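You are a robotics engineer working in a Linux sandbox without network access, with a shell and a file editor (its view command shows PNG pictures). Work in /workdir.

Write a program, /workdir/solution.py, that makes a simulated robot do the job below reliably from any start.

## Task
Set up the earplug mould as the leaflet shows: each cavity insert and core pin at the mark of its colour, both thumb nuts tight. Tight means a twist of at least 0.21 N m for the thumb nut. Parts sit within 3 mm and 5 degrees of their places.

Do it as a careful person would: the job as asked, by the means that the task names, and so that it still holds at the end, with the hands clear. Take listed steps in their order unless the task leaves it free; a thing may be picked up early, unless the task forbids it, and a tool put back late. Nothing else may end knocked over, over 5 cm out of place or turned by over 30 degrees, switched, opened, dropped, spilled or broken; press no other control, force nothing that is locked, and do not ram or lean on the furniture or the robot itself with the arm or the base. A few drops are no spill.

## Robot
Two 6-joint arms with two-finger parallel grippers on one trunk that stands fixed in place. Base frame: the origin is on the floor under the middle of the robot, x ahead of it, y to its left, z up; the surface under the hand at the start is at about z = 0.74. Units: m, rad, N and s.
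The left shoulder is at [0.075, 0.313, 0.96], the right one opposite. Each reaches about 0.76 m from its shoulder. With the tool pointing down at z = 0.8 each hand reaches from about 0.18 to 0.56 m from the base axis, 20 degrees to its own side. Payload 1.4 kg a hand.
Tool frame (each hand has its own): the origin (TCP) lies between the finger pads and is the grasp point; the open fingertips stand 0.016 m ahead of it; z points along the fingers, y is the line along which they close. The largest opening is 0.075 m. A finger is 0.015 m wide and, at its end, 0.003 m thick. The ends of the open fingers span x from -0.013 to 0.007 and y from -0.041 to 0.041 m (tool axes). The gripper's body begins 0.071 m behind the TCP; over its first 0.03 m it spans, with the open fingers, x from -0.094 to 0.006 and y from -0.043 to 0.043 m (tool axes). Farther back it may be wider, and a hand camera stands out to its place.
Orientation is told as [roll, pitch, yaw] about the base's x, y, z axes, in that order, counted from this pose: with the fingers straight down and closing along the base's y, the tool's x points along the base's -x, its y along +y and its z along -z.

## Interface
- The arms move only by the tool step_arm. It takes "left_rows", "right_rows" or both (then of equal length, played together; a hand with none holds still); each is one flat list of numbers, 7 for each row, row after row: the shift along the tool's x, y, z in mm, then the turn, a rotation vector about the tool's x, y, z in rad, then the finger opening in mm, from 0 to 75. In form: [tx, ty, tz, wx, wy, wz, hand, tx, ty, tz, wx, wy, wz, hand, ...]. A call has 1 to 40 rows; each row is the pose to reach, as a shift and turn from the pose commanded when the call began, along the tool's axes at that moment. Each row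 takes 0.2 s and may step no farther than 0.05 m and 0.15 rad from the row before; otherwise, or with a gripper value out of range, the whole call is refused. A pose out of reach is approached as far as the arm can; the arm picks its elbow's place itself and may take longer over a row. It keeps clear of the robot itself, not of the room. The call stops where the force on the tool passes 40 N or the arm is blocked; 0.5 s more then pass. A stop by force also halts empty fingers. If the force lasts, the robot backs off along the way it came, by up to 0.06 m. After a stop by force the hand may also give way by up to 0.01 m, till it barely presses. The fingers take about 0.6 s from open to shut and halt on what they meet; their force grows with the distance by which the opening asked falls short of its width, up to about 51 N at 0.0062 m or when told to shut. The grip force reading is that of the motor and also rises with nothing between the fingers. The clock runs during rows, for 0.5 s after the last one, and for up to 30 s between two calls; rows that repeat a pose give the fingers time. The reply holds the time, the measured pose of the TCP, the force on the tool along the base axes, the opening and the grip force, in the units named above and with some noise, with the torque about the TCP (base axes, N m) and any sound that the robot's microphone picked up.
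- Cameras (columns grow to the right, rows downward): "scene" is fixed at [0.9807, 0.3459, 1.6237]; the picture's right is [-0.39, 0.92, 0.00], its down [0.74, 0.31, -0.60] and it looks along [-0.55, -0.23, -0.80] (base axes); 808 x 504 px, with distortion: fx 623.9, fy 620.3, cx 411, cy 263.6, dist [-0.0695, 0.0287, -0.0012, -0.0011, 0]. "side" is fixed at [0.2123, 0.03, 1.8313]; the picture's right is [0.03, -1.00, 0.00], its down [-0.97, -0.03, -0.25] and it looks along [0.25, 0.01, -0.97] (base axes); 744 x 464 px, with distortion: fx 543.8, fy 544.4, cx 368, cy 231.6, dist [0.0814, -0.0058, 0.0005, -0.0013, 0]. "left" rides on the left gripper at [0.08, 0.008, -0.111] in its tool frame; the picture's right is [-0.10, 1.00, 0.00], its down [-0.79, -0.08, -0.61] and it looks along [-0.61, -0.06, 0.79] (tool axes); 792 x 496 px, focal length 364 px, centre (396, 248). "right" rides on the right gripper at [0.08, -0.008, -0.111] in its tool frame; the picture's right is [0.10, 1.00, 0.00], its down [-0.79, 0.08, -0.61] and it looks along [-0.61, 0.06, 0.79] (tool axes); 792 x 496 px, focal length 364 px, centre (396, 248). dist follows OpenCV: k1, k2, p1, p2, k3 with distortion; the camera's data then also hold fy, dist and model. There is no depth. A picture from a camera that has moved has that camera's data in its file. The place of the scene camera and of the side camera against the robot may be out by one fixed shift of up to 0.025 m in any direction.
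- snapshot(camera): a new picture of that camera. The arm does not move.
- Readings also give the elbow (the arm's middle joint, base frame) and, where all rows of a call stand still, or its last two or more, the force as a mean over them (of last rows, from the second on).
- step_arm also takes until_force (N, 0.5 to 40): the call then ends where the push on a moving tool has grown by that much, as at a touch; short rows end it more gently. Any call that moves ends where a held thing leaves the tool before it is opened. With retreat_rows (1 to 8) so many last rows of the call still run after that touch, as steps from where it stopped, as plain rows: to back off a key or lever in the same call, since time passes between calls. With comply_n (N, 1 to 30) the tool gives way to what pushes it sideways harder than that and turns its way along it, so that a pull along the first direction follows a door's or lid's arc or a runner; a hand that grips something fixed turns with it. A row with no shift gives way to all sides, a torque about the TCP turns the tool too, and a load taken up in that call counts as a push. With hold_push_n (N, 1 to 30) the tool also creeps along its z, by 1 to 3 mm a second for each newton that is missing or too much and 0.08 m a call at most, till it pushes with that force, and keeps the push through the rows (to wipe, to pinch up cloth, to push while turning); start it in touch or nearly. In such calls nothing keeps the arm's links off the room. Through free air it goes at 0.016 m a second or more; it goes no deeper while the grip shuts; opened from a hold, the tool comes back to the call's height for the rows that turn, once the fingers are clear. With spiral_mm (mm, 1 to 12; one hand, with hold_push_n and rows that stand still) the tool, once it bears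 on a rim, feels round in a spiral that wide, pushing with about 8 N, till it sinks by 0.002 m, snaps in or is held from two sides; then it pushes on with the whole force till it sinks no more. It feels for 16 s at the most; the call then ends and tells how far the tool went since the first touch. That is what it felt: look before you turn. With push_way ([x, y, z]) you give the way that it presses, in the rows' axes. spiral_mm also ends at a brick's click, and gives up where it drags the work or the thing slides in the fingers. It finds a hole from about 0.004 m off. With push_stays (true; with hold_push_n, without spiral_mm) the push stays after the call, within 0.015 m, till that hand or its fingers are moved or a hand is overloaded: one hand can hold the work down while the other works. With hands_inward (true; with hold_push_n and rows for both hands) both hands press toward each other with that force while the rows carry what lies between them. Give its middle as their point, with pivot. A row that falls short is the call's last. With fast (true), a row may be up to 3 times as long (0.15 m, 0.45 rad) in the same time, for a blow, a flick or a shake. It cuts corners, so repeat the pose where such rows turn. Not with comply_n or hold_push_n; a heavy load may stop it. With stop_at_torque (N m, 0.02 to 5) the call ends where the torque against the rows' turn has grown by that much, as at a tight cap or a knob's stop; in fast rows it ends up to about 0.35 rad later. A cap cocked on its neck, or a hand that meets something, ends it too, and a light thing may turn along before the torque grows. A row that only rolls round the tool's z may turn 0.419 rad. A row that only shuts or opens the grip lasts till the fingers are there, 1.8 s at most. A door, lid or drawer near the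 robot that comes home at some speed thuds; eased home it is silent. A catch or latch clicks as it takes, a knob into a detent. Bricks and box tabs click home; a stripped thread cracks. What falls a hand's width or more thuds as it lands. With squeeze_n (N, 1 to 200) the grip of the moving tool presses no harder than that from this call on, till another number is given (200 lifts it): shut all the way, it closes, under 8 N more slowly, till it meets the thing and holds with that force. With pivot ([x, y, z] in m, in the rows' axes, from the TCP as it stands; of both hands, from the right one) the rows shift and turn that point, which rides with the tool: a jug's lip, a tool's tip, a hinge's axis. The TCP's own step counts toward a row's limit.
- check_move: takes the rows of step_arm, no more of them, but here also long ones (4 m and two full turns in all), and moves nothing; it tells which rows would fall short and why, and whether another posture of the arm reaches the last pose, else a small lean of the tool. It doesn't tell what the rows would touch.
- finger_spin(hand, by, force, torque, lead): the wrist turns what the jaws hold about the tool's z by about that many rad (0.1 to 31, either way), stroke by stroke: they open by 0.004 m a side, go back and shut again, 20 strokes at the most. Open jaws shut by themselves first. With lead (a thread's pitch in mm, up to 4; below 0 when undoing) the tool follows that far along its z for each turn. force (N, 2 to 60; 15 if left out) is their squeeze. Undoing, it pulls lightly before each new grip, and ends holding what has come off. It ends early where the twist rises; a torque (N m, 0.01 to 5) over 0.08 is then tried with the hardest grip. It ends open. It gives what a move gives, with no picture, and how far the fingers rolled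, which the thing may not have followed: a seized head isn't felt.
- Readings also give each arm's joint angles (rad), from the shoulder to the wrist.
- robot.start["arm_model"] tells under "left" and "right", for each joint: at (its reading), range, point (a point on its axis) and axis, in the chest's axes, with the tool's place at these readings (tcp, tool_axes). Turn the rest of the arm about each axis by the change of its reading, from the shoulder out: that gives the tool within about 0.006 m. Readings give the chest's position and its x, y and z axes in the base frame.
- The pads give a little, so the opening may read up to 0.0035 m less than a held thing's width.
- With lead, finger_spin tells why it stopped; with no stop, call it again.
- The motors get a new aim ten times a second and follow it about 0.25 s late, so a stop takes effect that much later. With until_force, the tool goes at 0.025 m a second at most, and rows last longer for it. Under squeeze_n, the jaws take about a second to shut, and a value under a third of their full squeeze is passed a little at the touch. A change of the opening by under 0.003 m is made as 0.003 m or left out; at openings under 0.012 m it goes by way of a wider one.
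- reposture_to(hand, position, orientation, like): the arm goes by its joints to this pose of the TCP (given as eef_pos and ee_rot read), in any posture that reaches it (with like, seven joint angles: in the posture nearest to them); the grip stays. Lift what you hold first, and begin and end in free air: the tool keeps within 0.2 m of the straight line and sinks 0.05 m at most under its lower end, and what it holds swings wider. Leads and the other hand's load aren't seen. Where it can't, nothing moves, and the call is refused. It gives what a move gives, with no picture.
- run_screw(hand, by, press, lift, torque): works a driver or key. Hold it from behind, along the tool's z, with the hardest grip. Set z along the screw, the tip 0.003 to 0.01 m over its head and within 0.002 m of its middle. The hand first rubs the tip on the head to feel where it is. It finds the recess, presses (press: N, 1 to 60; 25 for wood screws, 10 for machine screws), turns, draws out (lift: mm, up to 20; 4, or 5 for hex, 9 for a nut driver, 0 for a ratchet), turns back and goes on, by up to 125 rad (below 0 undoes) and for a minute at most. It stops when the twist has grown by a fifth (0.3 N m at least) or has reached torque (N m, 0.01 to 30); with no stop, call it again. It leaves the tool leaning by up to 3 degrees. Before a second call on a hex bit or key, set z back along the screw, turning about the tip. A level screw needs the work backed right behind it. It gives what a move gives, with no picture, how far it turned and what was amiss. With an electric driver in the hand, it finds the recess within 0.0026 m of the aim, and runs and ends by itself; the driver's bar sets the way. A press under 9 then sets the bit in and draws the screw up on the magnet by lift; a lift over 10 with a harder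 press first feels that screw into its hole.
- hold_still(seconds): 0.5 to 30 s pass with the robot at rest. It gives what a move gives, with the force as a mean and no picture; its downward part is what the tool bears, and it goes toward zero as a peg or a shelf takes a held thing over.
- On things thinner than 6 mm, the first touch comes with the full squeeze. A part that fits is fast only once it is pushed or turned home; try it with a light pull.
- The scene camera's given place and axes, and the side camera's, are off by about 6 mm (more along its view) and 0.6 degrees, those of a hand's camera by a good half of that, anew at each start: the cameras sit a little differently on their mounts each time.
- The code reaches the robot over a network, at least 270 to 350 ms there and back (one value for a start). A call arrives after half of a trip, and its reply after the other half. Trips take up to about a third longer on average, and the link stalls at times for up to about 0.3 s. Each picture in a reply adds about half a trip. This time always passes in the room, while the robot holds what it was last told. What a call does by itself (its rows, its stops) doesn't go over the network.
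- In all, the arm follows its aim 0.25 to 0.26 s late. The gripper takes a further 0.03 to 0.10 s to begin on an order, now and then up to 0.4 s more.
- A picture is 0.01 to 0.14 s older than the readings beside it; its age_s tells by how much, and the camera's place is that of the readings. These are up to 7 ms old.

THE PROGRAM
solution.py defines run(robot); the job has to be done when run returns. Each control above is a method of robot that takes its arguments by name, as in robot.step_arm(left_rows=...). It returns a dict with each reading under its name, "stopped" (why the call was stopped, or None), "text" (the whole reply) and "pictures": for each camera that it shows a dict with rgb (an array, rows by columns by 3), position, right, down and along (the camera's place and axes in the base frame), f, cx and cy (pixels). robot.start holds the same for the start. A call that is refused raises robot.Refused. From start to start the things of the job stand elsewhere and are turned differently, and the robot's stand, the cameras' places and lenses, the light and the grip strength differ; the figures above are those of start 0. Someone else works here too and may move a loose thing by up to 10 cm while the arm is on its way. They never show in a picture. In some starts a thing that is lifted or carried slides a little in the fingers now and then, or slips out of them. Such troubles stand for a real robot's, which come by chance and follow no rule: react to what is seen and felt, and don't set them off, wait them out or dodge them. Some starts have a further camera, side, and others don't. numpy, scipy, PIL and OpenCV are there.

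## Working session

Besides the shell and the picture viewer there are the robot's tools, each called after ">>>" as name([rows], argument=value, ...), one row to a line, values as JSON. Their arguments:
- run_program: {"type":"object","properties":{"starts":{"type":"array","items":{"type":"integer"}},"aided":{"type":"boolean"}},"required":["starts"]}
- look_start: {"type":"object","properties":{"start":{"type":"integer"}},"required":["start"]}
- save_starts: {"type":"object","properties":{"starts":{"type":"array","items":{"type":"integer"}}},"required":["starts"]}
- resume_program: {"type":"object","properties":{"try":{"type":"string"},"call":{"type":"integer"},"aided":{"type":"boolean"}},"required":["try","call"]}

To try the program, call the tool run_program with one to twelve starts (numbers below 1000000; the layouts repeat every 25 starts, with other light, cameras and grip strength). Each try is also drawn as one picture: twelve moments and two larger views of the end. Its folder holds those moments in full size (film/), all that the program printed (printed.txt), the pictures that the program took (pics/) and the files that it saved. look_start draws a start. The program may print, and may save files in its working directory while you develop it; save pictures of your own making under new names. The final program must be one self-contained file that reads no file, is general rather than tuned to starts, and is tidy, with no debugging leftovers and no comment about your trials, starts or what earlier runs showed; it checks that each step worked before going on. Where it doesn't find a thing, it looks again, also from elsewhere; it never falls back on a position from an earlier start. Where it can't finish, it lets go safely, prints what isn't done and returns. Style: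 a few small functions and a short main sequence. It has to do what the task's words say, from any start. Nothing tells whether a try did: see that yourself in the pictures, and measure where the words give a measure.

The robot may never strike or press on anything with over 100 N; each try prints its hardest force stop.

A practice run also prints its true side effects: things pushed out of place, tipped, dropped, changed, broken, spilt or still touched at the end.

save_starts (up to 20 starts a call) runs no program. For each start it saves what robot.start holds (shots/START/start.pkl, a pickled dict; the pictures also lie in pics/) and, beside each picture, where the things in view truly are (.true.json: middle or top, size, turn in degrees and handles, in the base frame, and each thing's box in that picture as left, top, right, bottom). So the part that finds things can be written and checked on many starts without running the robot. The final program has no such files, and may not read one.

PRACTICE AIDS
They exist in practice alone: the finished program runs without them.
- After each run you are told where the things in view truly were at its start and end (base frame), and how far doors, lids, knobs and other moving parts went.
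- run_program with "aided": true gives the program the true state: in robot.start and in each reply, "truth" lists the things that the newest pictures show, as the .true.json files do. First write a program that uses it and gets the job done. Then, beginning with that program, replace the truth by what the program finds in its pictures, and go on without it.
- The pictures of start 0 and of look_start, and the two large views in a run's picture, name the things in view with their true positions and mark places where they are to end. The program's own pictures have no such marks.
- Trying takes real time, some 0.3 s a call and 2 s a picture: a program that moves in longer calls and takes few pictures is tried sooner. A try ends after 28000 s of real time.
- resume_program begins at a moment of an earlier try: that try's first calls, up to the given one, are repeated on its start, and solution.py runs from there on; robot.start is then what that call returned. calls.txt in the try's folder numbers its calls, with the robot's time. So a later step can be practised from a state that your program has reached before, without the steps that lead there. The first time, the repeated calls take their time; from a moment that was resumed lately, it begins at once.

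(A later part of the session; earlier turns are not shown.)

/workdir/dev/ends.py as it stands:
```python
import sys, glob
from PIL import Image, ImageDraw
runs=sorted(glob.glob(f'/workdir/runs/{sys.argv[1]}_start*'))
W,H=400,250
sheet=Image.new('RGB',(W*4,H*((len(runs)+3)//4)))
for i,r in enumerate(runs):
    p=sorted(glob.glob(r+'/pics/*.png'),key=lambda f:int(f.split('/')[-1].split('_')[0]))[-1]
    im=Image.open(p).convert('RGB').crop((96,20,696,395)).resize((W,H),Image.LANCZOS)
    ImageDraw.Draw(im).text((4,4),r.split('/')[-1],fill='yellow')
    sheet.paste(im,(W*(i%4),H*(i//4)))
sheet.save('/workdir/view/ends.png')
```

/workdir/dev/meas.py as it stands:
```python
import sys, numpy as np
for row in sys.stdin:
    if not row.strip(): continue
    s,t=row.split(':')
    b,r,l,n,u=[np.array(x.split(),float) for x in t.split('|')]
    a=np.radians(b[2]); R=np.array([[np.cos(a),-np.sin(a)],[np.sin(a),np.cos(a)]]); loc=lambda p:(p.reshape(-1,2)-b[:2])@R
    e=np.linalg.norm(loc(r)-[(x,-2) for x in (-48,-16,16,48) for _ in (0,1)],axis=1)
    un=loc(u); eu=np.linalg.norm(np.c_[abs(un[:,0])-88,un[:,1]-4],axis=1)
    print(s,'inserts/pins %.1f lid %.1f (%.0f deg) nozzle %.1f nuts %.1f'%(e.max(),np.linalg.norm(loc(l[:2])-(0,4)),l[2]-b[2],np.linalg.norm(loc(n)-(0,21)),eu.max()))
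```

View /workdir/view/ends.png

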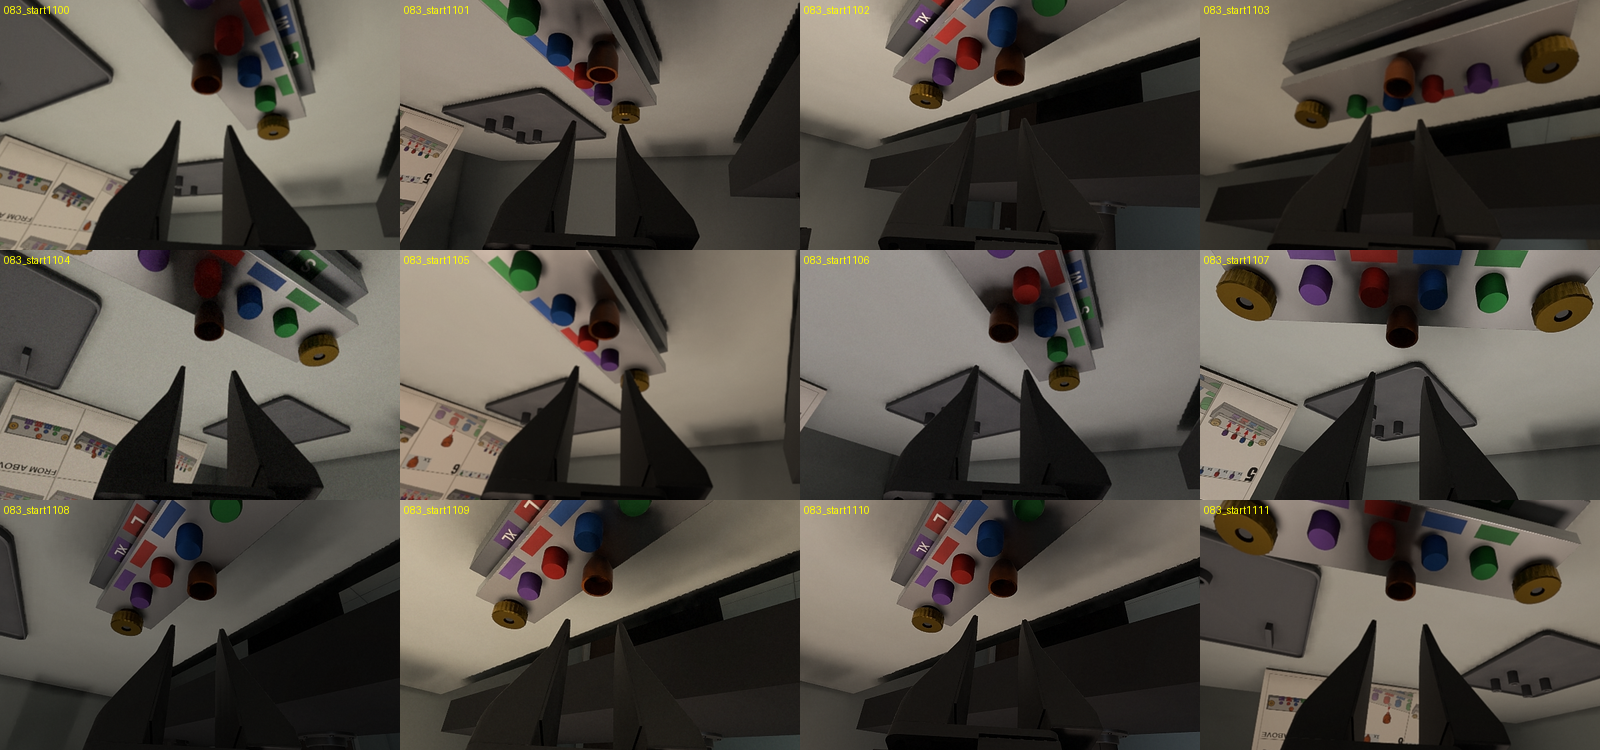

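>>> run_program(starts=[1112,1113,1114,1115,1116,1117,1118,1119,1120,1121,1122,1123])

```text
start 1112: the program ran to its end; ended at 1863 s after 931 calls; force stops 0; side effects: none; picture: runs/086_start1112/film.png
truly, at the start (base frame, m): mould bolster middle [0.535, -0.005, 0.773], turned 25.0 degrees; cavity insert middle [0.457, 0.237, 0.758], turned -94.0 degrees; core pin middle [0.576, 0.213, 0.764], turned -94.0 degrees; cavity insert middle [0.464, 0.333, 0.758], turned -94.0 degrees; core pin middle [0.531, 0.216, 0.764], turned -94.0 degrees; cavity insert middle [0.454, 0.189, 0.758], turned -94.0 degrees; core pin middle [0.581, 0.293, 0.764], turned -94.0 degrees; cavity insert middle [0.461, 0.285, 0.758], turned -94.0 degrees; core pin middle [0.537, 0.296, 0.764], turned -94.0 degrees; mould lid plate middle [0.563, -0.214, 0.761], turned -87.0 degrees; filling nozzle middle [0.463, -0.219, 0.76], turned -87.0 degrees; thumb nut middle [0.46, -0.159, 0.752], turned -87.0 degrees; thumb nut middle [0.472, -0.368, 0.748], turned 169.0 degrees; plate tray middle [0.513, -0.217, 0.748], turned -87.0 degrees; insert tray middle [0.514, 0.257, 0.754], turned -94.0 degrees
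truly, at the end (base frame, m): mould bolster middle [0.29, -0.054, 0.773], turned 88.0 degrees; cavity insert middle [0.29, -0.103, 0.768], turned -85.0 degrees; core pin middle [0.291, -0.102, 0.788], turned -152.0 degrees; cavity insert middle [0.292, -0.071, 0.768], turned 156.0 degrees; core pin middle [0.292, -0.071, 0.788], turned 168.0 degrees; cavity insert middle [0.293, -0.039, 0.768], turned -145.0 degrees; core pin middle [0.294, -0.038, 0.788], turned 179.0 degrees; cavity insert middle [0.294, -0.007, 0.768], turned 173.0 degrees; core pin middle [0.295, -0.007, 0.788], turned 172.0 degrees; mould lid plate middle [0.287, -0.054, 0.787], turned 88.0 degrees; filling nozzle middle [0.27, -0.053, 0.798], turned 12.0 degrees; thumb nut middle [0.283, -0.142, 0.8], turned -108.0 degrees; thumb nut middle [0.29, 0.034, 0.8], turned -172.0 degrees; insert tray middle [0.514, 0.257, 0.754], turned -94.0 degrees; plate tray middle [0.513, -0.217, 0.748], turned -87.0 degrees
thumb nut tight: the wrist reads 0.55 N m
thumb nut tight: the wrist reads 0.46 N m
the mould is set up

start 1113: the program ran to its end; ended at 1840 s after 931 calls; force stops 0; side effects: none; picture: runs/086_start1113/film.png
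truly, at the start (base frame, m): mould bolster middle [0.53, -0.05, 0.773], turned 165.0 degrees; cavity insert middle [0.455, 0.142, 0.758], turned -96.0 degrees; core pin middle [0.573, 0.114, 0.764], turned -96.0 degrees; cavity insert middle [0.464, 0.238, 0.758], turned -96.0 degrees; core pin middle [0.528, 0.119, 0.764], turned -96.0 degrees; cavity insert middle [0.45, 0.094, 0.758], turned -96.0 degrees; core pin middle [0.58, 0.194, 0.764], turned -96.0 degrees; cavity insert middle [0.459, 0.19, 0.758], turned -96.0 degrees; core pin middle [0.536, 0.198, 0.764], turned -96.0 degrees; mould lid plate middle [0.563, -0.311, 0.761], turned -86.0 degrees; filling nozzle middle [0.463, -0.317, 0.76], turned -86.0 degrees; thumb nut middle [0.459, -0.257, 0.752], turned -86.0 degrees; thumb nut middle [0.484, -0.436, 0.75], turned 123.0 degrees; plate tray middle [0.513, -0.314, 0.748], turned -86.0 degrees; insert tray middle [0.512, 0.161, 0.754], turned -96.0 degrees; leaflet middle [0.772, -0.142, 0.873], turned -88.0 degrees
truly, at the end (base frame, m): mould bolster middle [0.309, -0.08, 0.773], turned 90.0 degrees; cavity insert middle [0.312, -0.128, 0.768], turned 175.0 degrees; core pin middle [0.312, -0.128, 0.788], turned 162.0 degrees; cavity insert middle [0.312, -0.096, 0.768], turned -156.0 degrees; core pin middle [0.312, -0.096, 0.788], turned 166.0 degrees; cavity insert middle [0.312, -0.064, 0.768], turned -151.0 degrees; core pin middle [0.312, -0.064, 0.788], turned -159.0 degrees; cavity insert middle [0.311, -0.032, 0.768], turned -174.0 degrees; core pin middle [0.312, -0.032, 0.788], turned 164.0 degrees; mould lid plate middle [0.306, -0.08, 0.787], turned 91.0 degrees; filling nozzle middle [0.289, -0.08, 0.798], turned 1.0 degrees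; thumb nut middle [0.306, -0.168, 0.8], turned -97.0 degrees; thumb nut middle [0.305, 0.008, 0.8], turned 160.0 degrees; plate tray middle [0.513, -0.313, 0.748], turned -86.0 degrees; insert tray middle [0.512, 0.16, 0.754], turned -96.0 degrees
thumb nut tight: the wrist reads 0.49 N m
thumb nut tight: the wrist reads 0.50 N m
the mould is set up

start 1114: the program ran to its end; ended at 1991 s after 965 calls; force stops 0; side effects: none; picture: runs/086_start1114/film.png
truly, at the start (base frame, m): mould bolster middle [0.556, 0.039, 0.773], turned 168.0 degrees; cavity insert middle [0.449, 0.288, 0.758], turned -90.0 degrees; core pin middle [0.569, 0.272, 0.764], turned -90.0 degrees; cavity insert middle [0.45, 0.384, 0.758], turned -90.0 degrees; core pin middle [0.524, 0.272, 0.764], turned -90.0 degrees; cavity insert middle [0.449, 0.24, 0.758], turned -90.0 degrees; core pin middle [0.57, 0.352, 0.764], turned -90.0 degrees; cavity insert middle [0.45, 0.336, 0.758], turned -90.0 degrees; core pin middle [0.525, 0.352, 0.764], turned -90.0 degrees; mould lid plate middle [0.567, -0.151, 0.761], turned -89.0 degrees; filling nozzle middle [0.467, -0.153, 0.76], turned -89.0 degrees; thumb nut middle [0.465, -0.093, 0.752], turned -89.0 degrees; thumb nut middle [0.383, -0.296, 0.748], turned -172.0 degrees; plate tray middle [0.517, -0.152, 0.748], turned -89.0 degrees; insert tray middle [0.504, 0.312, 0.754], turned -90.0 degrees
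truly, at the end (base frame, m): mould bolster middle [0.282, -0.053, 0.773], turned 94.0 degrees; cavity insert middle [0.288, -0.101, 0.768], turned 112.0 degrees; core pin middle [0.288, -0.101, 0.788], turned -147.0 degrees; cavity insert middle [0.286, -0.069, 0.768], turned 158.0 degrees; core pin middle [0.286, -0.069, 0.788], turned 113.0 degrees; cavity insert middle [0.283, -0.037, 0.768], turned -179.0 degrees; core pin middle [0.284, -0.037, 0.788], turned 125.0 degrees; cavity insert middle [0.281, -0.005, 0.768], turned 179.0 degrees; core pin middle [0.282, -0.005, 0.788], turned 177.0 degrees; mould lid plate middle [0.279, -0.054, 0.787], turned 94.0 degrees; filling nozzle middle [0.262, -0.055, 0.798], turned -3.0 degrees; thumb nut middle [0.272, 0.034, 0.8], turned -92.0 degrees; thumb nut middle [0.284, -0.141, 0.8], turned -178.0 degrees; insert tray middle [0.505, 0.312, 0.754], turned -90.0 degrees; plate tray middle [0.517, -0.152, 0.748], turned -89.0 degrees
trouble: the left arm fell short
thumb nut tight: the wrist reads 0.48 N m
thumb nut tight: the wrist reads 0.49 N m
the mould is set up

start 1115: the program ran to its end; ended at 1872 s after 944 calls; force stops 0; side effects: none; picture: runs/086_start1115/film.png
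truly, at the start (base frame, m): mould bolster middle [0.545, 0.064, 0.773], turned 32.0 degrees; cavity insert middle [0.445, 0.251, 0.758], turned -89.0 degrees; core pin middle [0.566, 0.237, 0.764], turned -89.0 degrees; cavity insert middle [0.443, 0.347, 0.758], turned -89.0 degrees; core pin middle [0.521, 0.236, 0.764], turned -89.0 degrees; cavity insert middle [0.447, 0.203, 0.758], turned -89.0 degrees; core pin middle [0.564, 0.317, 0.764], turned -89.0 degrees; cavity insert middle [0.444, 0.299, 0.758], turned -89.0 degrees; core pin middle [0.519, 0.316, 0.764], turned -89.0 degrees; mould lid plate middle [0.57, -0.215, 0.761], turned -90.0 degrees; filling nozzle middle [0.47, -0.215, 0.76], turned -90.0 degrees; thumb nut middle [0.47, -0.155, 0.752], turned -90.0 degrees; thumb nut middle [0.475, -0.294, 0.752], turned 29.0 degrees; plate tray middle [0.52, -0.215, 0.748], turned -90.0 degrees; insert tray middle [0.5, 0.276, 0.754], turned -89.0 degrees
truly, at the end (base frame, m): mould bolster middle [0.304, -0.054, 0.773], turned 93.0 degrees; cavity insert middle [0.309, -0.102, 0.768], turned 125.0 degrees; core pin middle [0.309, -0.102, 0.788], turned 161.0 degrees; cavity insert middle [0.308, -0.07, 0.768], turned 148.0 degrees; core pin middle [0.308, -0.07, 0.788], turned -37.0 degrees; cavity insert middle [0.305, -0.039, 0.768], turned -160.0 degrees; core pin middle [0.305, -0.039, 0.788], turned -45.0 degrees; cavity insert middle [0.304, -0.006, 0.768], turned 179.0 degrees; core pin middle [0.304, -0.007, 0.788], turned -43.0 degrees; mould lid plate middle [0.301, -0.055, 0.787], turned 93.0 degrees; filling nozzle middle [0.284, -0.056, 0.798], turned 27.0 degrees; thumb nut middle [0.295, 0.033, 0.8], turned -102.0 degrees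; thumb nut middle [0.305, -0.142, 0.8], turned 36.0 degrees; insert tray middle [0.5, 0.276, 0.754], turned -89.0 degrees; plate tray middle [0.52, -0.215, 0.748], turned -90.0 degrees
thumb nut tight: the wrist reads 0.52 N m
thumb nut tight: the wrist reads 0.49 N m
the mould is set up

start 1116: the program ran to its end; ended at 1884 s after 956 calls; force stops 0; side effects: none; picture: runs/086_start1116/film.png
truly, at the start (base frame, m): mould bolster middle [0.547, 0.083, 0.773], turned -60.0 degrees; cavity insert middle [0.449, 0.312, 0.758], turned -93.0 degrees; core pin middle [0.567, 0.289, 0.764], turned -93.0 degrees; cavity insert middle [0.454, 0.407, 0.758], turned -93.0 degrees; core pin middle [0.523, 0.291, 0.764], turned -93.0 degrees; cavity insert middle [0.446, 0.264, 0.758], turned -93.0 degrees; core pin middle [0.572, 0.369, 0.764], turned -93.0 degrees; cavity insert middle [0.451, 0.359, 0.758], turned -93.0 degrees; core pin middle [0.527, 0.371, 0.764], turned -93.0 degrees; mould lid plate middle [0.57, -0.165, 0.761], turned -90.0 degrees; filling nozzle middle [0.47, -0.165, 0.76], turned -90.0 degrees; thumb nut middle [0.47, -0.105, 0.752], turned -90.0 degrees; thumb nut middle [0.451, -0.322, 0.748], turned -14.0 degrees; plate tray middle [0.52, -0.165, 0.748], turned -90.0 degrees; insert tray middle [0.505, 0.332, 0.754], turned -93.0 degrees
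truly, at the end (base frame, m): mould bolster middle [0.296, -0.041, 0.773], turned -84.0 degrees; cavity insert middle [0.288, 0.006, 0.768], turned -139.0 degrees; core pin middle [0.289, 0.006, 0.788], turned -176.0 degrees; cavity insert middle [0.292, -0.026, 0.768], turned 175.0 degrees; core pin middle [0.292, -0.026, 0.788], turned 132.0 degrees; cavity insert middle [0.296, -0.058, 0.768], turned -135.0 degrees; core pin middle [0.296, -0.058, 0.788], turned 102.0 degrees; cavity insert middle [0.299, -0.09, 0.768], turned -162.0 degrees; core pin middle [0.299, -0.09, 0.788], turned -171.0 degrees; mould lid plate middle [0.3, -0.041, 0.787], turned -84.0 degrees; filling nozzle middle [0.317, -0.04, 0.798], turned -42.0 degrees; thumb nut middle [0.29, 0.046, 0.8], turned -118.0 degrees; thumb nut middle [0.309, -0.129, 0.8], turned 6.0 degrees; insert tray middle [0.505, 0.332, 0.754], turned -93.0 degrees; plate tray middle [0.52, -0.165, 0.748], turned -90.0 degrees
thumb nut tight: the wrist reads 0.51 N m
thumb nut tight: the wrist reads 0.53 N m
the mould is set up

start 1117: the program ran to its end; ended at 1918 s after 934 calls; force stops 0; side effects: none; picture: runs/086_start1117/film.png
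truly, at the start (base frame, m): mould bolster middle [0.526, 0.044, 0.773], turned 144.0 degrees; cavity insert middle [0.465, 0.261, 0.758], turned -90.0 degrees; core pin middle [0.585, 0.245, 0.764], turned -90.0 degrees; cavity insert middle [0.465, 0.357, 0.758], turned -90.0 degrees; core pin middle [0.54, 0.245, 0.764], turned -90.0 degrees; cavity insert middle [0.465, 0.213, 0.758], turned -90.0 degrees; core pin middle [0.585, 0.325, 0.764], turned -90.0 degrees; cavity insert middle [0.465, 0.309, 0.758], turned -90.0 degrees; core pin middle [0.54, 0.325, 0.764], turned -90.0 degrees; mould lid plate middle [0.52, -0.185, 0.761], turned -86.0 degrees; filling nozzle middle [0.42, -0.191, 0.76], turned -86.0 degrees; thumb nut middle [0.416, -0.131, 0.752], turned -86.0 degrees; thumb nut middle [0.424, -0.311, 0.75], turned 70.0 degrees; plate tray middle [0.47, -0.188, 0.748], turned -87.0 degrees; insert tray middle [0.52, 0.285, 0.754], turned -90.0 degrees
truly, at the end (base frame, m): mould bolster middle [0.297, -0.058, 0.773], turned 97.0 degrees; cavity insert middle [0.305, -0.106, 0.768], turned -155.0 degrees; core pin middle [0.306, -0.106, 0.788], turned 179.0 degrees; cavity insert middle [0.301, -0.074, 0.768], turned -157.0 degrees; core pin middle [0.302, -0.074, 0.788], turned 120.0 degrees; cavity insert middle [0.298, -0.042, 0.768], turned -134.0 degrees; core pin middle [0.298, -0.042, 0.788], turned 111.0 degrees; cavity insert middle [0.294, -0.01, 0.768], turned -176.0 degrees; core pin middle [0.294, -0.011, 0.788], turned -178.0 degrees; mould lid plate middle [0.294, -0.059, 0.787], turned 97.0 degrees; filling nozzle middle [0.277, -0.06, 0.798], turned 24.0 degrees; thumb nut middle [0.303, -0.146, 0.8], turned -102.0 degrees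; thumb nut middle [0.283, 0.029, 0.8], turned 94.0 degrees; insert tray middle [0.52, 0.285, 0.754], turned -90.0 degrees; plate tray middle [0.47, -0.188, 0.748], turned -87.0 degrees
thumb nut tight: the wrist reads 0.45 N m
thumb nut tight: the wrist reads 0.56 N m
the mould is set up

start 1118: the program ran to its end; ended at 1970 s after 956 calls; force stops 0; side effects: none; picture: runs/086_start1118/film.png
truly, at the start (base frame, m): mould bolster middle [0.506, 0.028, 0.773], turned -179.0 degrees; cavity insert middle [0.457, 0.251, 0.758], turned -94.0 degrees; core pin middle [0.576, 0.227, 0.764], turned -94.0 degrees; cavity insert middle [0.464, 0.347, 0.758], turned -94.0 degrees; core pin middle [0.531, 0.23, 0.764], turned -94.0 degrees; cavity insert middle [0.454, 0.203, 0.758], turned -94.0 degrees; core pin middle [0.581, 0.307, 0.764], turned -94.0 degrees; cavity insert middle [0.461, 0.299, 0.758], turned -94.0 degrees; core pin middle [0.537, 0.31, 0.764], turned -94.0 degrees; mould lid plate middle [0.532, -0.19, 0.761], turned -90.0 degrees; filling nozzle middle [0.432, -0.19, 0.76], turned -90.0 degrees; thumb nut middle [0.432, -0.13, 0.752], turned -90.0 degrees; thumb nut middle [0.485, -0.369, 0.748], turned -22.0 degrees; insert tray middle [0.514, 0.271, 0.754], turned -94.0 degrees; plate tray middle [0.482, -0.19, 0.748], turned -90.0 degrees
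truly, at the end (base frame, m): mould bolster middle [0.29, -0.052, 0.773], turned -88.0 degrees; cavity insert middle [0.287, -0.003, 0.768], turned -167.0 degrees; core pin middle [0.288, -0.004, 0.788], turned -177.0 degrees; cavity insert middle [0.288, -0.036, 0.768], turned -150.0 degrees; core pin middle [0.289, -0.036, 0.788], turned -169.0 degrees; cavity insert middle [0.289, -0.068, 0.768], turned -137.0 degrees; core pin middle [0.29, -0.068, 0.788], turned 175.0 degrees; cavity insert middle [0.29, -0.1, 0.768], turned -145.0 degrees; core pin middle [0.29, -0.1, 0.788], turned -157.0 degrees; mould lid plate middle [0.295, -0.051, 0.787], turned -88.0 degrees; filling nozzle middle [0.312, -0.051, 0.798], turned -100.0 degrees; thumb nut middle [0.292, 0.037, 0.8], turned -113.0 degrees; thumb nut middle [0.297, -0.139, 0.8], turned -18.0 degrees; insert tray middle [0.514, 0.271, 0.754], turned -94.0 degrees; plate tray middle [0.482, -0.19, 0.748], turned -90.0 degrees
thumb nut tight: the wrist reads 0.47 N m
thumb nut tight: the wrist reads 0.48 N m
the mould is set up

start 1119: the program ran to its end; ended at 1869 s after 934 calls; force stops 0; side effects: none; picture: runs/086_start1119/film.png
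truly, at the start (base frame, m): mould bolster middle [0.549, 0.036, 0.773], turned 3.0 degrees; cavity insert middle [0.459, 0.326, 0.758], turned -96.0 degrees; core pin middle [0.577, 0.298, 0.764], turned -96.0 degrees; cavity insert middle [0.469, 0.421, 0.758], turned -96.0 degrees; core pin middle [0.532, 0.302, 0.764], turned -96.0 degrees; cavity insert middle [0.454, 0.278, 0.758], turned -96.0 degrees; core pin middle [0.585, 0.377, 0.764], turned -96.0 degrees; cavity insert middle [0.464, 0.374, 0.758], turned -96.0 degrees; core pin middle [0.54, 0.382, 0.764], turned -96.0 degrees; mould lid plate middle [0.57, -0.165, 0.761], turned -90.0 degrees; filling nozzle middle [0.47, -0.165, 0.76], turned -90.0 degrees; thumb nut middle [0.47, -0.105, 0.752], turned -90.0 degrees; thumb nut middle [0.485, -0.326, 0.748], turned -43.0 degrees; plate tray middle [0.52, -0.165, 0.748], turned -90.0 degrees; insert tray middle [0.516, 0.344, 0.754], turned -96.0 degrees
truly, at the end (base frame, m): mould bolster middle [0.298, -0.052, 0.773], turned 91.0 degrees; cavity insert middle [0.301, -0.1, 0.768], turned -169.0 degrees; core pin middle [0.301, -0.1, 0.788], turned -135.0 degrees; cavity insert middle [0.3, -0.068, 0.768], turned 171.0 degrees; core pin middle [0.3, -0.069, 0.788], turned 165.0 degrees; cavity insert middle [0.3, -0.036, 0.768], turned 170.0 degrees; core pin middle [0.3, -0.036, 0.788], turned 170.0 degrees; cavity insert middle [0.299, -0.004, 0.768], turned 141.0 degrees; core pin middle [0.299, -0.004, 0.788], turned 162.0 degrees; mould lid plate middle [0.294, -0.052, 0.787], turned 91.0 degrees; filling nozzle middle [0.277, -0.052, 0.798], turned 8.0 degrees; thumb nut middle [0.293, 0.036, 0.8], turned -118.0 degrees; thumb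 nut middle [0.295, -0.14, 0.8], turned -41.0 degrees; insert tray middle [0.516, 0.344, 0.754], turned -96.0 degrees; plate tray middle [0.52, -0.165, 0.748], turned -90.0 degrees
thumb nut tight: the wrist reads 0.50 N m
thumb nut tight: the wrist reads 0.49 N m
the mould is set up

start 1120: the program ran to its end; ended at 1882 s after 927 calls; force stops 0; side effects: none; picture: runs/086_start1120/film.png
truly, at the start (base frame, m): mould bolster middle [0.473, -0.006, 0.773], turned -175.0 degrees; cavity insert middle [0.464, 0.201, 0.758], turned -88.0 degrees; core pin middle [0.584, 0.189, 0.764], turned -88.0 degrees; cavity insert middle [0.461, 0.297, 0.758], turned -88.0 degrees; core pin middle [0.539, 0.187, 0.764], turned -88.0 degrees; cavity insert middle [0.465, 0.153, 0.758], turned -88.0 degrees; core pin middle [0.582, 0.269, 0.764], turned -88.0 degrees; cavity insert middle [0.462, 0.249, 0.758], turned -88.0 degrees; core pin middle [0.537, 0.267, 0.764], turned -88.0 degrees; mould lid plate middle [0.541, -0.244, 0.761], turned -91.0 degrees; filling nozzle middle [0.441, -0.242, 0.76], turned -91.0 degrees; thumb nut middle [0.442, -0.182, 0.752], turned -91.0 degrees; thumb nut middle [0.43, -0.324, 0.752], turned 9.0 degrees; plate tray middle [0.491, -0.243, 0.748], turned -91.0 degrees; insert tray middle [0.518, 0.227, 0.754], turned -88.0 degrees
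truly, at the end (base frame, m): mould bolster middle [0.296, -0.007, 0.773], turned -93.0 degrees; cavity insert middle [0.297, 0.041, 0.768], turned -104.0 degrees; core pin middle [0.297, 0.04, 0.788], turned -176.0 degrees; cavity insert middle [0.295, 0.009, 0.768], turned -171.0 degrees; core pin middle [0.295, 0.009, 0.788], turned 131.0 degrees; cavity insert middle [0.294, -0.023, 0.768], turned -125.0 degrees; core pin middle [0.294, -0.023, 0.788], turned 120.0 degrees; cavity insert middle [0.292, -0.056, 0.768], turned -149.0 degrees; core pin middle [0.293, -0.056, 0.788], turned 148.0 degrees; mould lid plate middle [0.301, -0.008, 0.787], turned -93.0 degrees; filling nozzle middle [0.317, -0.009, 0.798], turned -49.0 degrees; thumb nut middle [0.297, -0.095, 0.8], turned -88.0 degrees; thumb nut middle [0.304, 0.08, 0.8], turned 17.0 degrees; plate tray middle [0.491, -0.243, 0.748], turned -91.0 degrees; insert tray middle [0.518, 0.227, 0.754], turned -88.0 degrees
trouble: the right arm stopped in row 3 (right hand): the arm was blocked; the commanded pose is now the measured one
thumb nut tight: the wrist reads 0.50 N m
thumb nut tight: the wrist reads 0.47 N m
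the mould is set up

start 1121: the program ran to its end; ended at 1961 s after 972 calls; force stops 0; side effects: none; picture: runs/086_start1121/film.png
truly, at the start (base frame, m): mould bolster middle [0.498, 0.105, 0.773], turned 37.0 degrees; cavity insert middle [0.449, 0.308, 0.758], turned -90.0 degrees; core pin middle [0.569, 0.292, 0.764], turned -90.0 degrees; cavity insert middle [0.449, 0.404, 0.758], turned -90.0 degrees; core pin middle [0.524, 0.292, 0.764], turned -90.0 degrees; cavity insert middle [0.449, 0.26, 0.758], turned -90.0 degrees; core pin middle [0.569, 0.372, 0.764], turned -90.0 degrees; cavity insert middle [0.449, 0.356, 0.758], turned -90.0 degrees; core pin middle [0.524, 0.372, 0.764], turned -90.0 degrees; mould lid plate middle [0.561, -0.159, 0.761], turned -85.0 degrees; filling nozzle middle [0.461, -0.167, 0.76], turned -85.0 degrees; thumb nut middle [0.456, -0.107, 0.752], turned -85.0 degrees; thumb nut middle [0.452, -0.239, 0.752], turned -50.0 degrees; plate tray middle [0.511, -0.163, 0.748], turned -85.0 degrees; insert tray middle [0.504, 0.332, 0.754], turned -90.0 degrees
truly, at the end (base frame, m): mould bolster middle [0.289, -0.056, 0.773], turned 95.0 degrees; cavity insert middle [0.295, -0.104, 0.768], turned 168.0 degrees; core pin middle [0.296, -0.105, 0.788], turned 162.0 degrees; cavity insert middle [0.293, -0.072, 0.768], turned -172.0 degrees; core pin middle [0.293, -0.073, 0.788], turned -166.0 degrees; cavity insert middle [0.29, -0.04, 0.768], turned -149.0 degrees; core pin middle [0.29, -0.041, 0.788], turned -164.0 degrees; cavity insert middle [0.287, -0.008, 0.768], turned 178.0 degrees; core pin middle [0.287, -0.009, 0.788], turned 178.0 degrees; mould lid plate middle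 [0.285, -0.057, 0.787], turned 95.0 degrees; filling nozzle middle [0.269, -0.059, 0.798], turned 24.0 degrees; thumb nut middle [0.277, 0.031, 0.8], turned -87.0 degrees; thumb nut middle [0.293, -0.144, 0.8], turned -99.0 degrees; insert tray middle [0.504, 0.332, 0.754], turned -90.0 degrees; plate tray middle [0.511, -0.163, 0.748], turned -85.0 degrees
thumb nut tight: the wrist reads 0.44 N m
thumb nut tight: the wrist reads 0.47 N m
the mould is set up

start 1122: the program ran to its end; ended at 2003 s after 974 calls; force stops 0; side effects: none; picture: runs/086_start1122/film.png
truly, at the start (base frame, m): mould bolster middle [0.534, 0.092, 0.773], turned 98.0 degrees; cavity insert middle [0.465, 0.311, 0.758], turned -90.0 degrees; core pin middle [0.585, 0.295, 0.764], turned -90.0 degrees; cavity insert middle [0.465, 0.407, 0.758], turned -90.0 degrees; core pin middle [0.54, 0.295, 0.764], turned -90.0 degrees; cavity insert middle [0.465, 0.263, 0.758], turned -90.0 degrees; core pin middle [0.585, 0.375, 0.764], turned -90.0 degrees; cavity insert middle [0.465, 0.359, 0.758], turned -90.0 degrees; core pin middle [0.54, 0.375, 0.764], turned -90.0 degrees; mould lid plate middle [0.551, -0.155, 0.761], turned -85.0 degrees; filling nozzle middle [0.451, -0.163, 0.76], turned -85.0 degrees; thumb nut middle [0.446, -0.104, 0.752], turned -85.0 degrees; thumb nut middle [0.475, -0.237, 0.752], turned -43.0 degrees; plate tray middle [0.501, -0.159, 0.748], turned -85.0 degrees; insert tray middle [0.52, 0.335, 0.754], turned -90.0 degrees
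truly, at the end (base frame, m): mould bolster middle [0.303, -0.055, 0.773], turned 97.0 degrees; cavity insert middle [0.311, -0.102, 0.768], turned -161.0 degrees; core pin middle [0.311, -0.103, 0.788], turned 152.0 degrees; cavity insert middle [0.307, -0.07, 0.768], turned -172.0 degrees; core pin middle [0.308, -0.071, 0.788], turned -175.0 degrees; cavity insert middle [0.303, -0.039, 0.768], turned -170.0 degrees; core pin middle [0.304, -0.039, 0.788], turned 106.0 degrees; cavity insert middle [0.3, -0.007, 0.768], turned 178.0 degrees; core pin middle [0.3, -0.007, 0.788], turned 178.0 degrees; mould lid plate middle [0.3, -0.055, 0.787], turned 97.0 degrees; filling nozzle middle [0.283, -0.057, 0.798], turned 24.0 degrees; thumb nut middle [0.289, 0.032, 0.8], turned -108.0 degrees; thumb nut middle [0.309, -0.143, 0.8], turned -57.0 degrees; insert tray middle [0.521, 0.335, 0.754], turned -90.0 degrees; plate tray middle [0.501, -0.159, 0.748], turned -85.0 degrees
thumb nut tight: the wrist reads 0.47 N m
thumb nut tight: the wrist reads 0.45 N m
the mould is set up

start 1123: the program ran to its end; ended at 1942 s after 955 calls; force stops 0; side effects: none; picture: runs/086_start1123/film.png
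truly, at the start (base frame, m): mould bolster middle [0.54, 0.124, 0.773], turned 7.0 degrees; cavity insert middle [0.502, 0.281, 0.758], turned -88.0 degrees; core pin middle [0.623, 0.269, 0.764], turned -88.0 degrees; cavity insert middle [0.499, 0.377, 0.758], turned -88.0 degrees; core pin middle [0.578, 0.267, 0.764], turned -88.0 degrees; cavity insert middle [0.504, 0.233, 0.758], turned -88.0 degrees; core pin middle [0.62, 0.349, 0.764], turned -88.0 degrees; cavity insert middle [0.501, 0.329, 0.758], turned -88.0 degrees; core pin middle [0.575, 0.347, 0.764], turned -88.0 degrees; mould lid plate middle [0.617, -0.159, 0.761], turned -87.0 degrees; filling nozzle middle [0.517, -0.165, 0.76], turned -87.0 degrees; thumb nut middle [0.514, -0.105, 0.752], turned -87.0 degrees; thumb nut middle [0.528, -0.251, 0.752], turned -15.0 degrees; plate tray middle [0.567, -0.162, 0.748], turned -87.0 degrees
truly, at the end (base frame, m): mould bolster middle [0.34, -0.069, 0.773], turned 72.0 degrees; cavity insert middle [0.327, -0.116, 0.768], turned -63.0 degrees; core pin middle [0.327, -0.116, 0.788], turned 138.0 degrees; cavity insert middle [0.337, -0.085, 0.768], turned 127.0 degrees; core pin middle [0.337, -0.086, 0.788], turned -177.0 degrees; cavity insert middle [0.347, -0.055, 0.768], turned 179.0 degrees; core pin middle [0.346, -0.055, 0.788], turned -56.0 degrees; cavity insert middle [0.357, -0.024, 0.768], turned 140.0 degrees; core pin middle [0.356, -0.025, 0.788], turned 167.0 degrees; mould lid plate middle [0.336, -0.068, 0.787], turned 72.0 degrees; filling nozzle middle [0.32, -0.063, 0.798], turned -145.0 degrees; thumb nut middle [0.363, 0.016, 0.8], turned -115.0 degrees; thumb nut middle [0.309, -0.152, 0.8], turned 50.0 degrees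; insert tray middle [0.557, 0.307, 0.754], turned -88.0 degrees; plate tray middle [0.567, -0.162, 0.748], turned -87.0 degrees
thumb nut tight: the wrist reads 0.48 N m
thumb nut tight: the wrist reads 0.46 N m
the mould is set up
```

```bash
cd /workdir && python3 dev/meas.py <<'EOF'
1112:290 -54 88|290 -103 291 -102 292 -71 292 -71 293 -39 294 -38 294 -7 295 -7|287 -54 88|270 -53|283 -142 290 34
1113:309 -80 90|312 -128 312 -128 312 -96 312 -96 312 -64 312 -64 311 -32 312 -32|306 -80 91|289 -80|306 -168 305 8
1114:282 -53 94|288 -101 288 -101 286 -69 286 -69 283 -37 284 -37 281 -5 282 -5|279 -54 94|262 -55|272 34 284 -141
1115:304 -54 93|309 -102 309 -102 308 -70 308 -70 305 -39 305 -39 304 -6 304 -7|301 -55 93|284 -56|295 33 305 -142
1116:296 -41 -84|288 6 289 6 292 -26 292 -26 296 -58 296 -58 299 -90 299 -90|300 -41 -84|317 -40|290 46 309 -129
1117:297 -58 97|305 -106 306 -106 301 -74 302 -74 298 -42 298 -42 294 -10 294 -11|294 -59 97|277 -60|303 -146 283 29
1118:290 -52 -88|287 -3 288 -4 288 -36 289 -36 289 -68 290 -68 290 -100 290 -100|295 -51 -88|312 -51|292 37 297 -139
1119:298 -52 91|301 -100 301 -100 300 -68 300 -69 300 -36 300 -36 299 -4 299 -4|294 -52 91|277 -52|293 36 295 -140
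1120:296 -7 -93|297 41 297 40 295 9 295 9 294 -23 294 -23 292 -56 293 -56|301 -8 -93|317 -9|297 -95 304 80
1121:289 -56 95|295 -104 296 -105 293 -72 293 -73 290 -40 290 -41 287 -8 287 -9|285 -57 95|269 -59|277 31 293 -144
1122:303 -55 97|311 -102 311 -103 307 -70 308 -71 303 -39 304 -39 300 -7 300 -7|300 -55 97|283 -57|289 32 309 -143
1123:340 -69 72|327 -116 327 -116 337 -85 337 -86 347 -55 346 -55 357 -24 356 -25|336 -68 72|320 -63|363 16 309 -152
EOF
python3 dev/ends.py 086
```

```text
1112 inserts/pins 1.6 lid 1.0 (0 deg) nozzle 1.0 nuts 0.9
1113 inserts/pins 1.0 lid 1.0 (1 deg) nozzle 1.0 nuts 1.0
1114 inserts/pins 1.4 lid 1.2 (0 deg) nozzle 1.1 nuts 0.5
1115 inserts/pins 1.2 lid 1.3 (0 deg) nozzle 1.3 nuts 0.8
1116 inserts/pins 1.1 lid 0.4 (0 deg) nozzle 1.2 nuts 1.2
1117 inserts/pins 1.3 lid 1.1 (0 deg) nozzle 1.0 nuts 0.8
1118 inserts/pins 1.7 lid 1.3 (0 deg) nozzle 1.0 nuts 1.4
1119 inserts/pins 1.1 lid 0.1 (0 deg) nozzle 0.4 nuts 0.5
1120 inserts/pins 1.9 lid 1.3 (0 deg) nozzle 0.9 nuts 1.6
1121 inserts/pins 1.6 lid 0.7 (0 deg) nozzle 1.5 nuts 0.5
1122 inserts/pins 1.1 lid 1.1 (0 deg) nozzle 1.0 nuts 0.8
1123 inserts/pins 1.3 lid 0.3 (0 deg) nozzle 0.5 nuts 0.5
```

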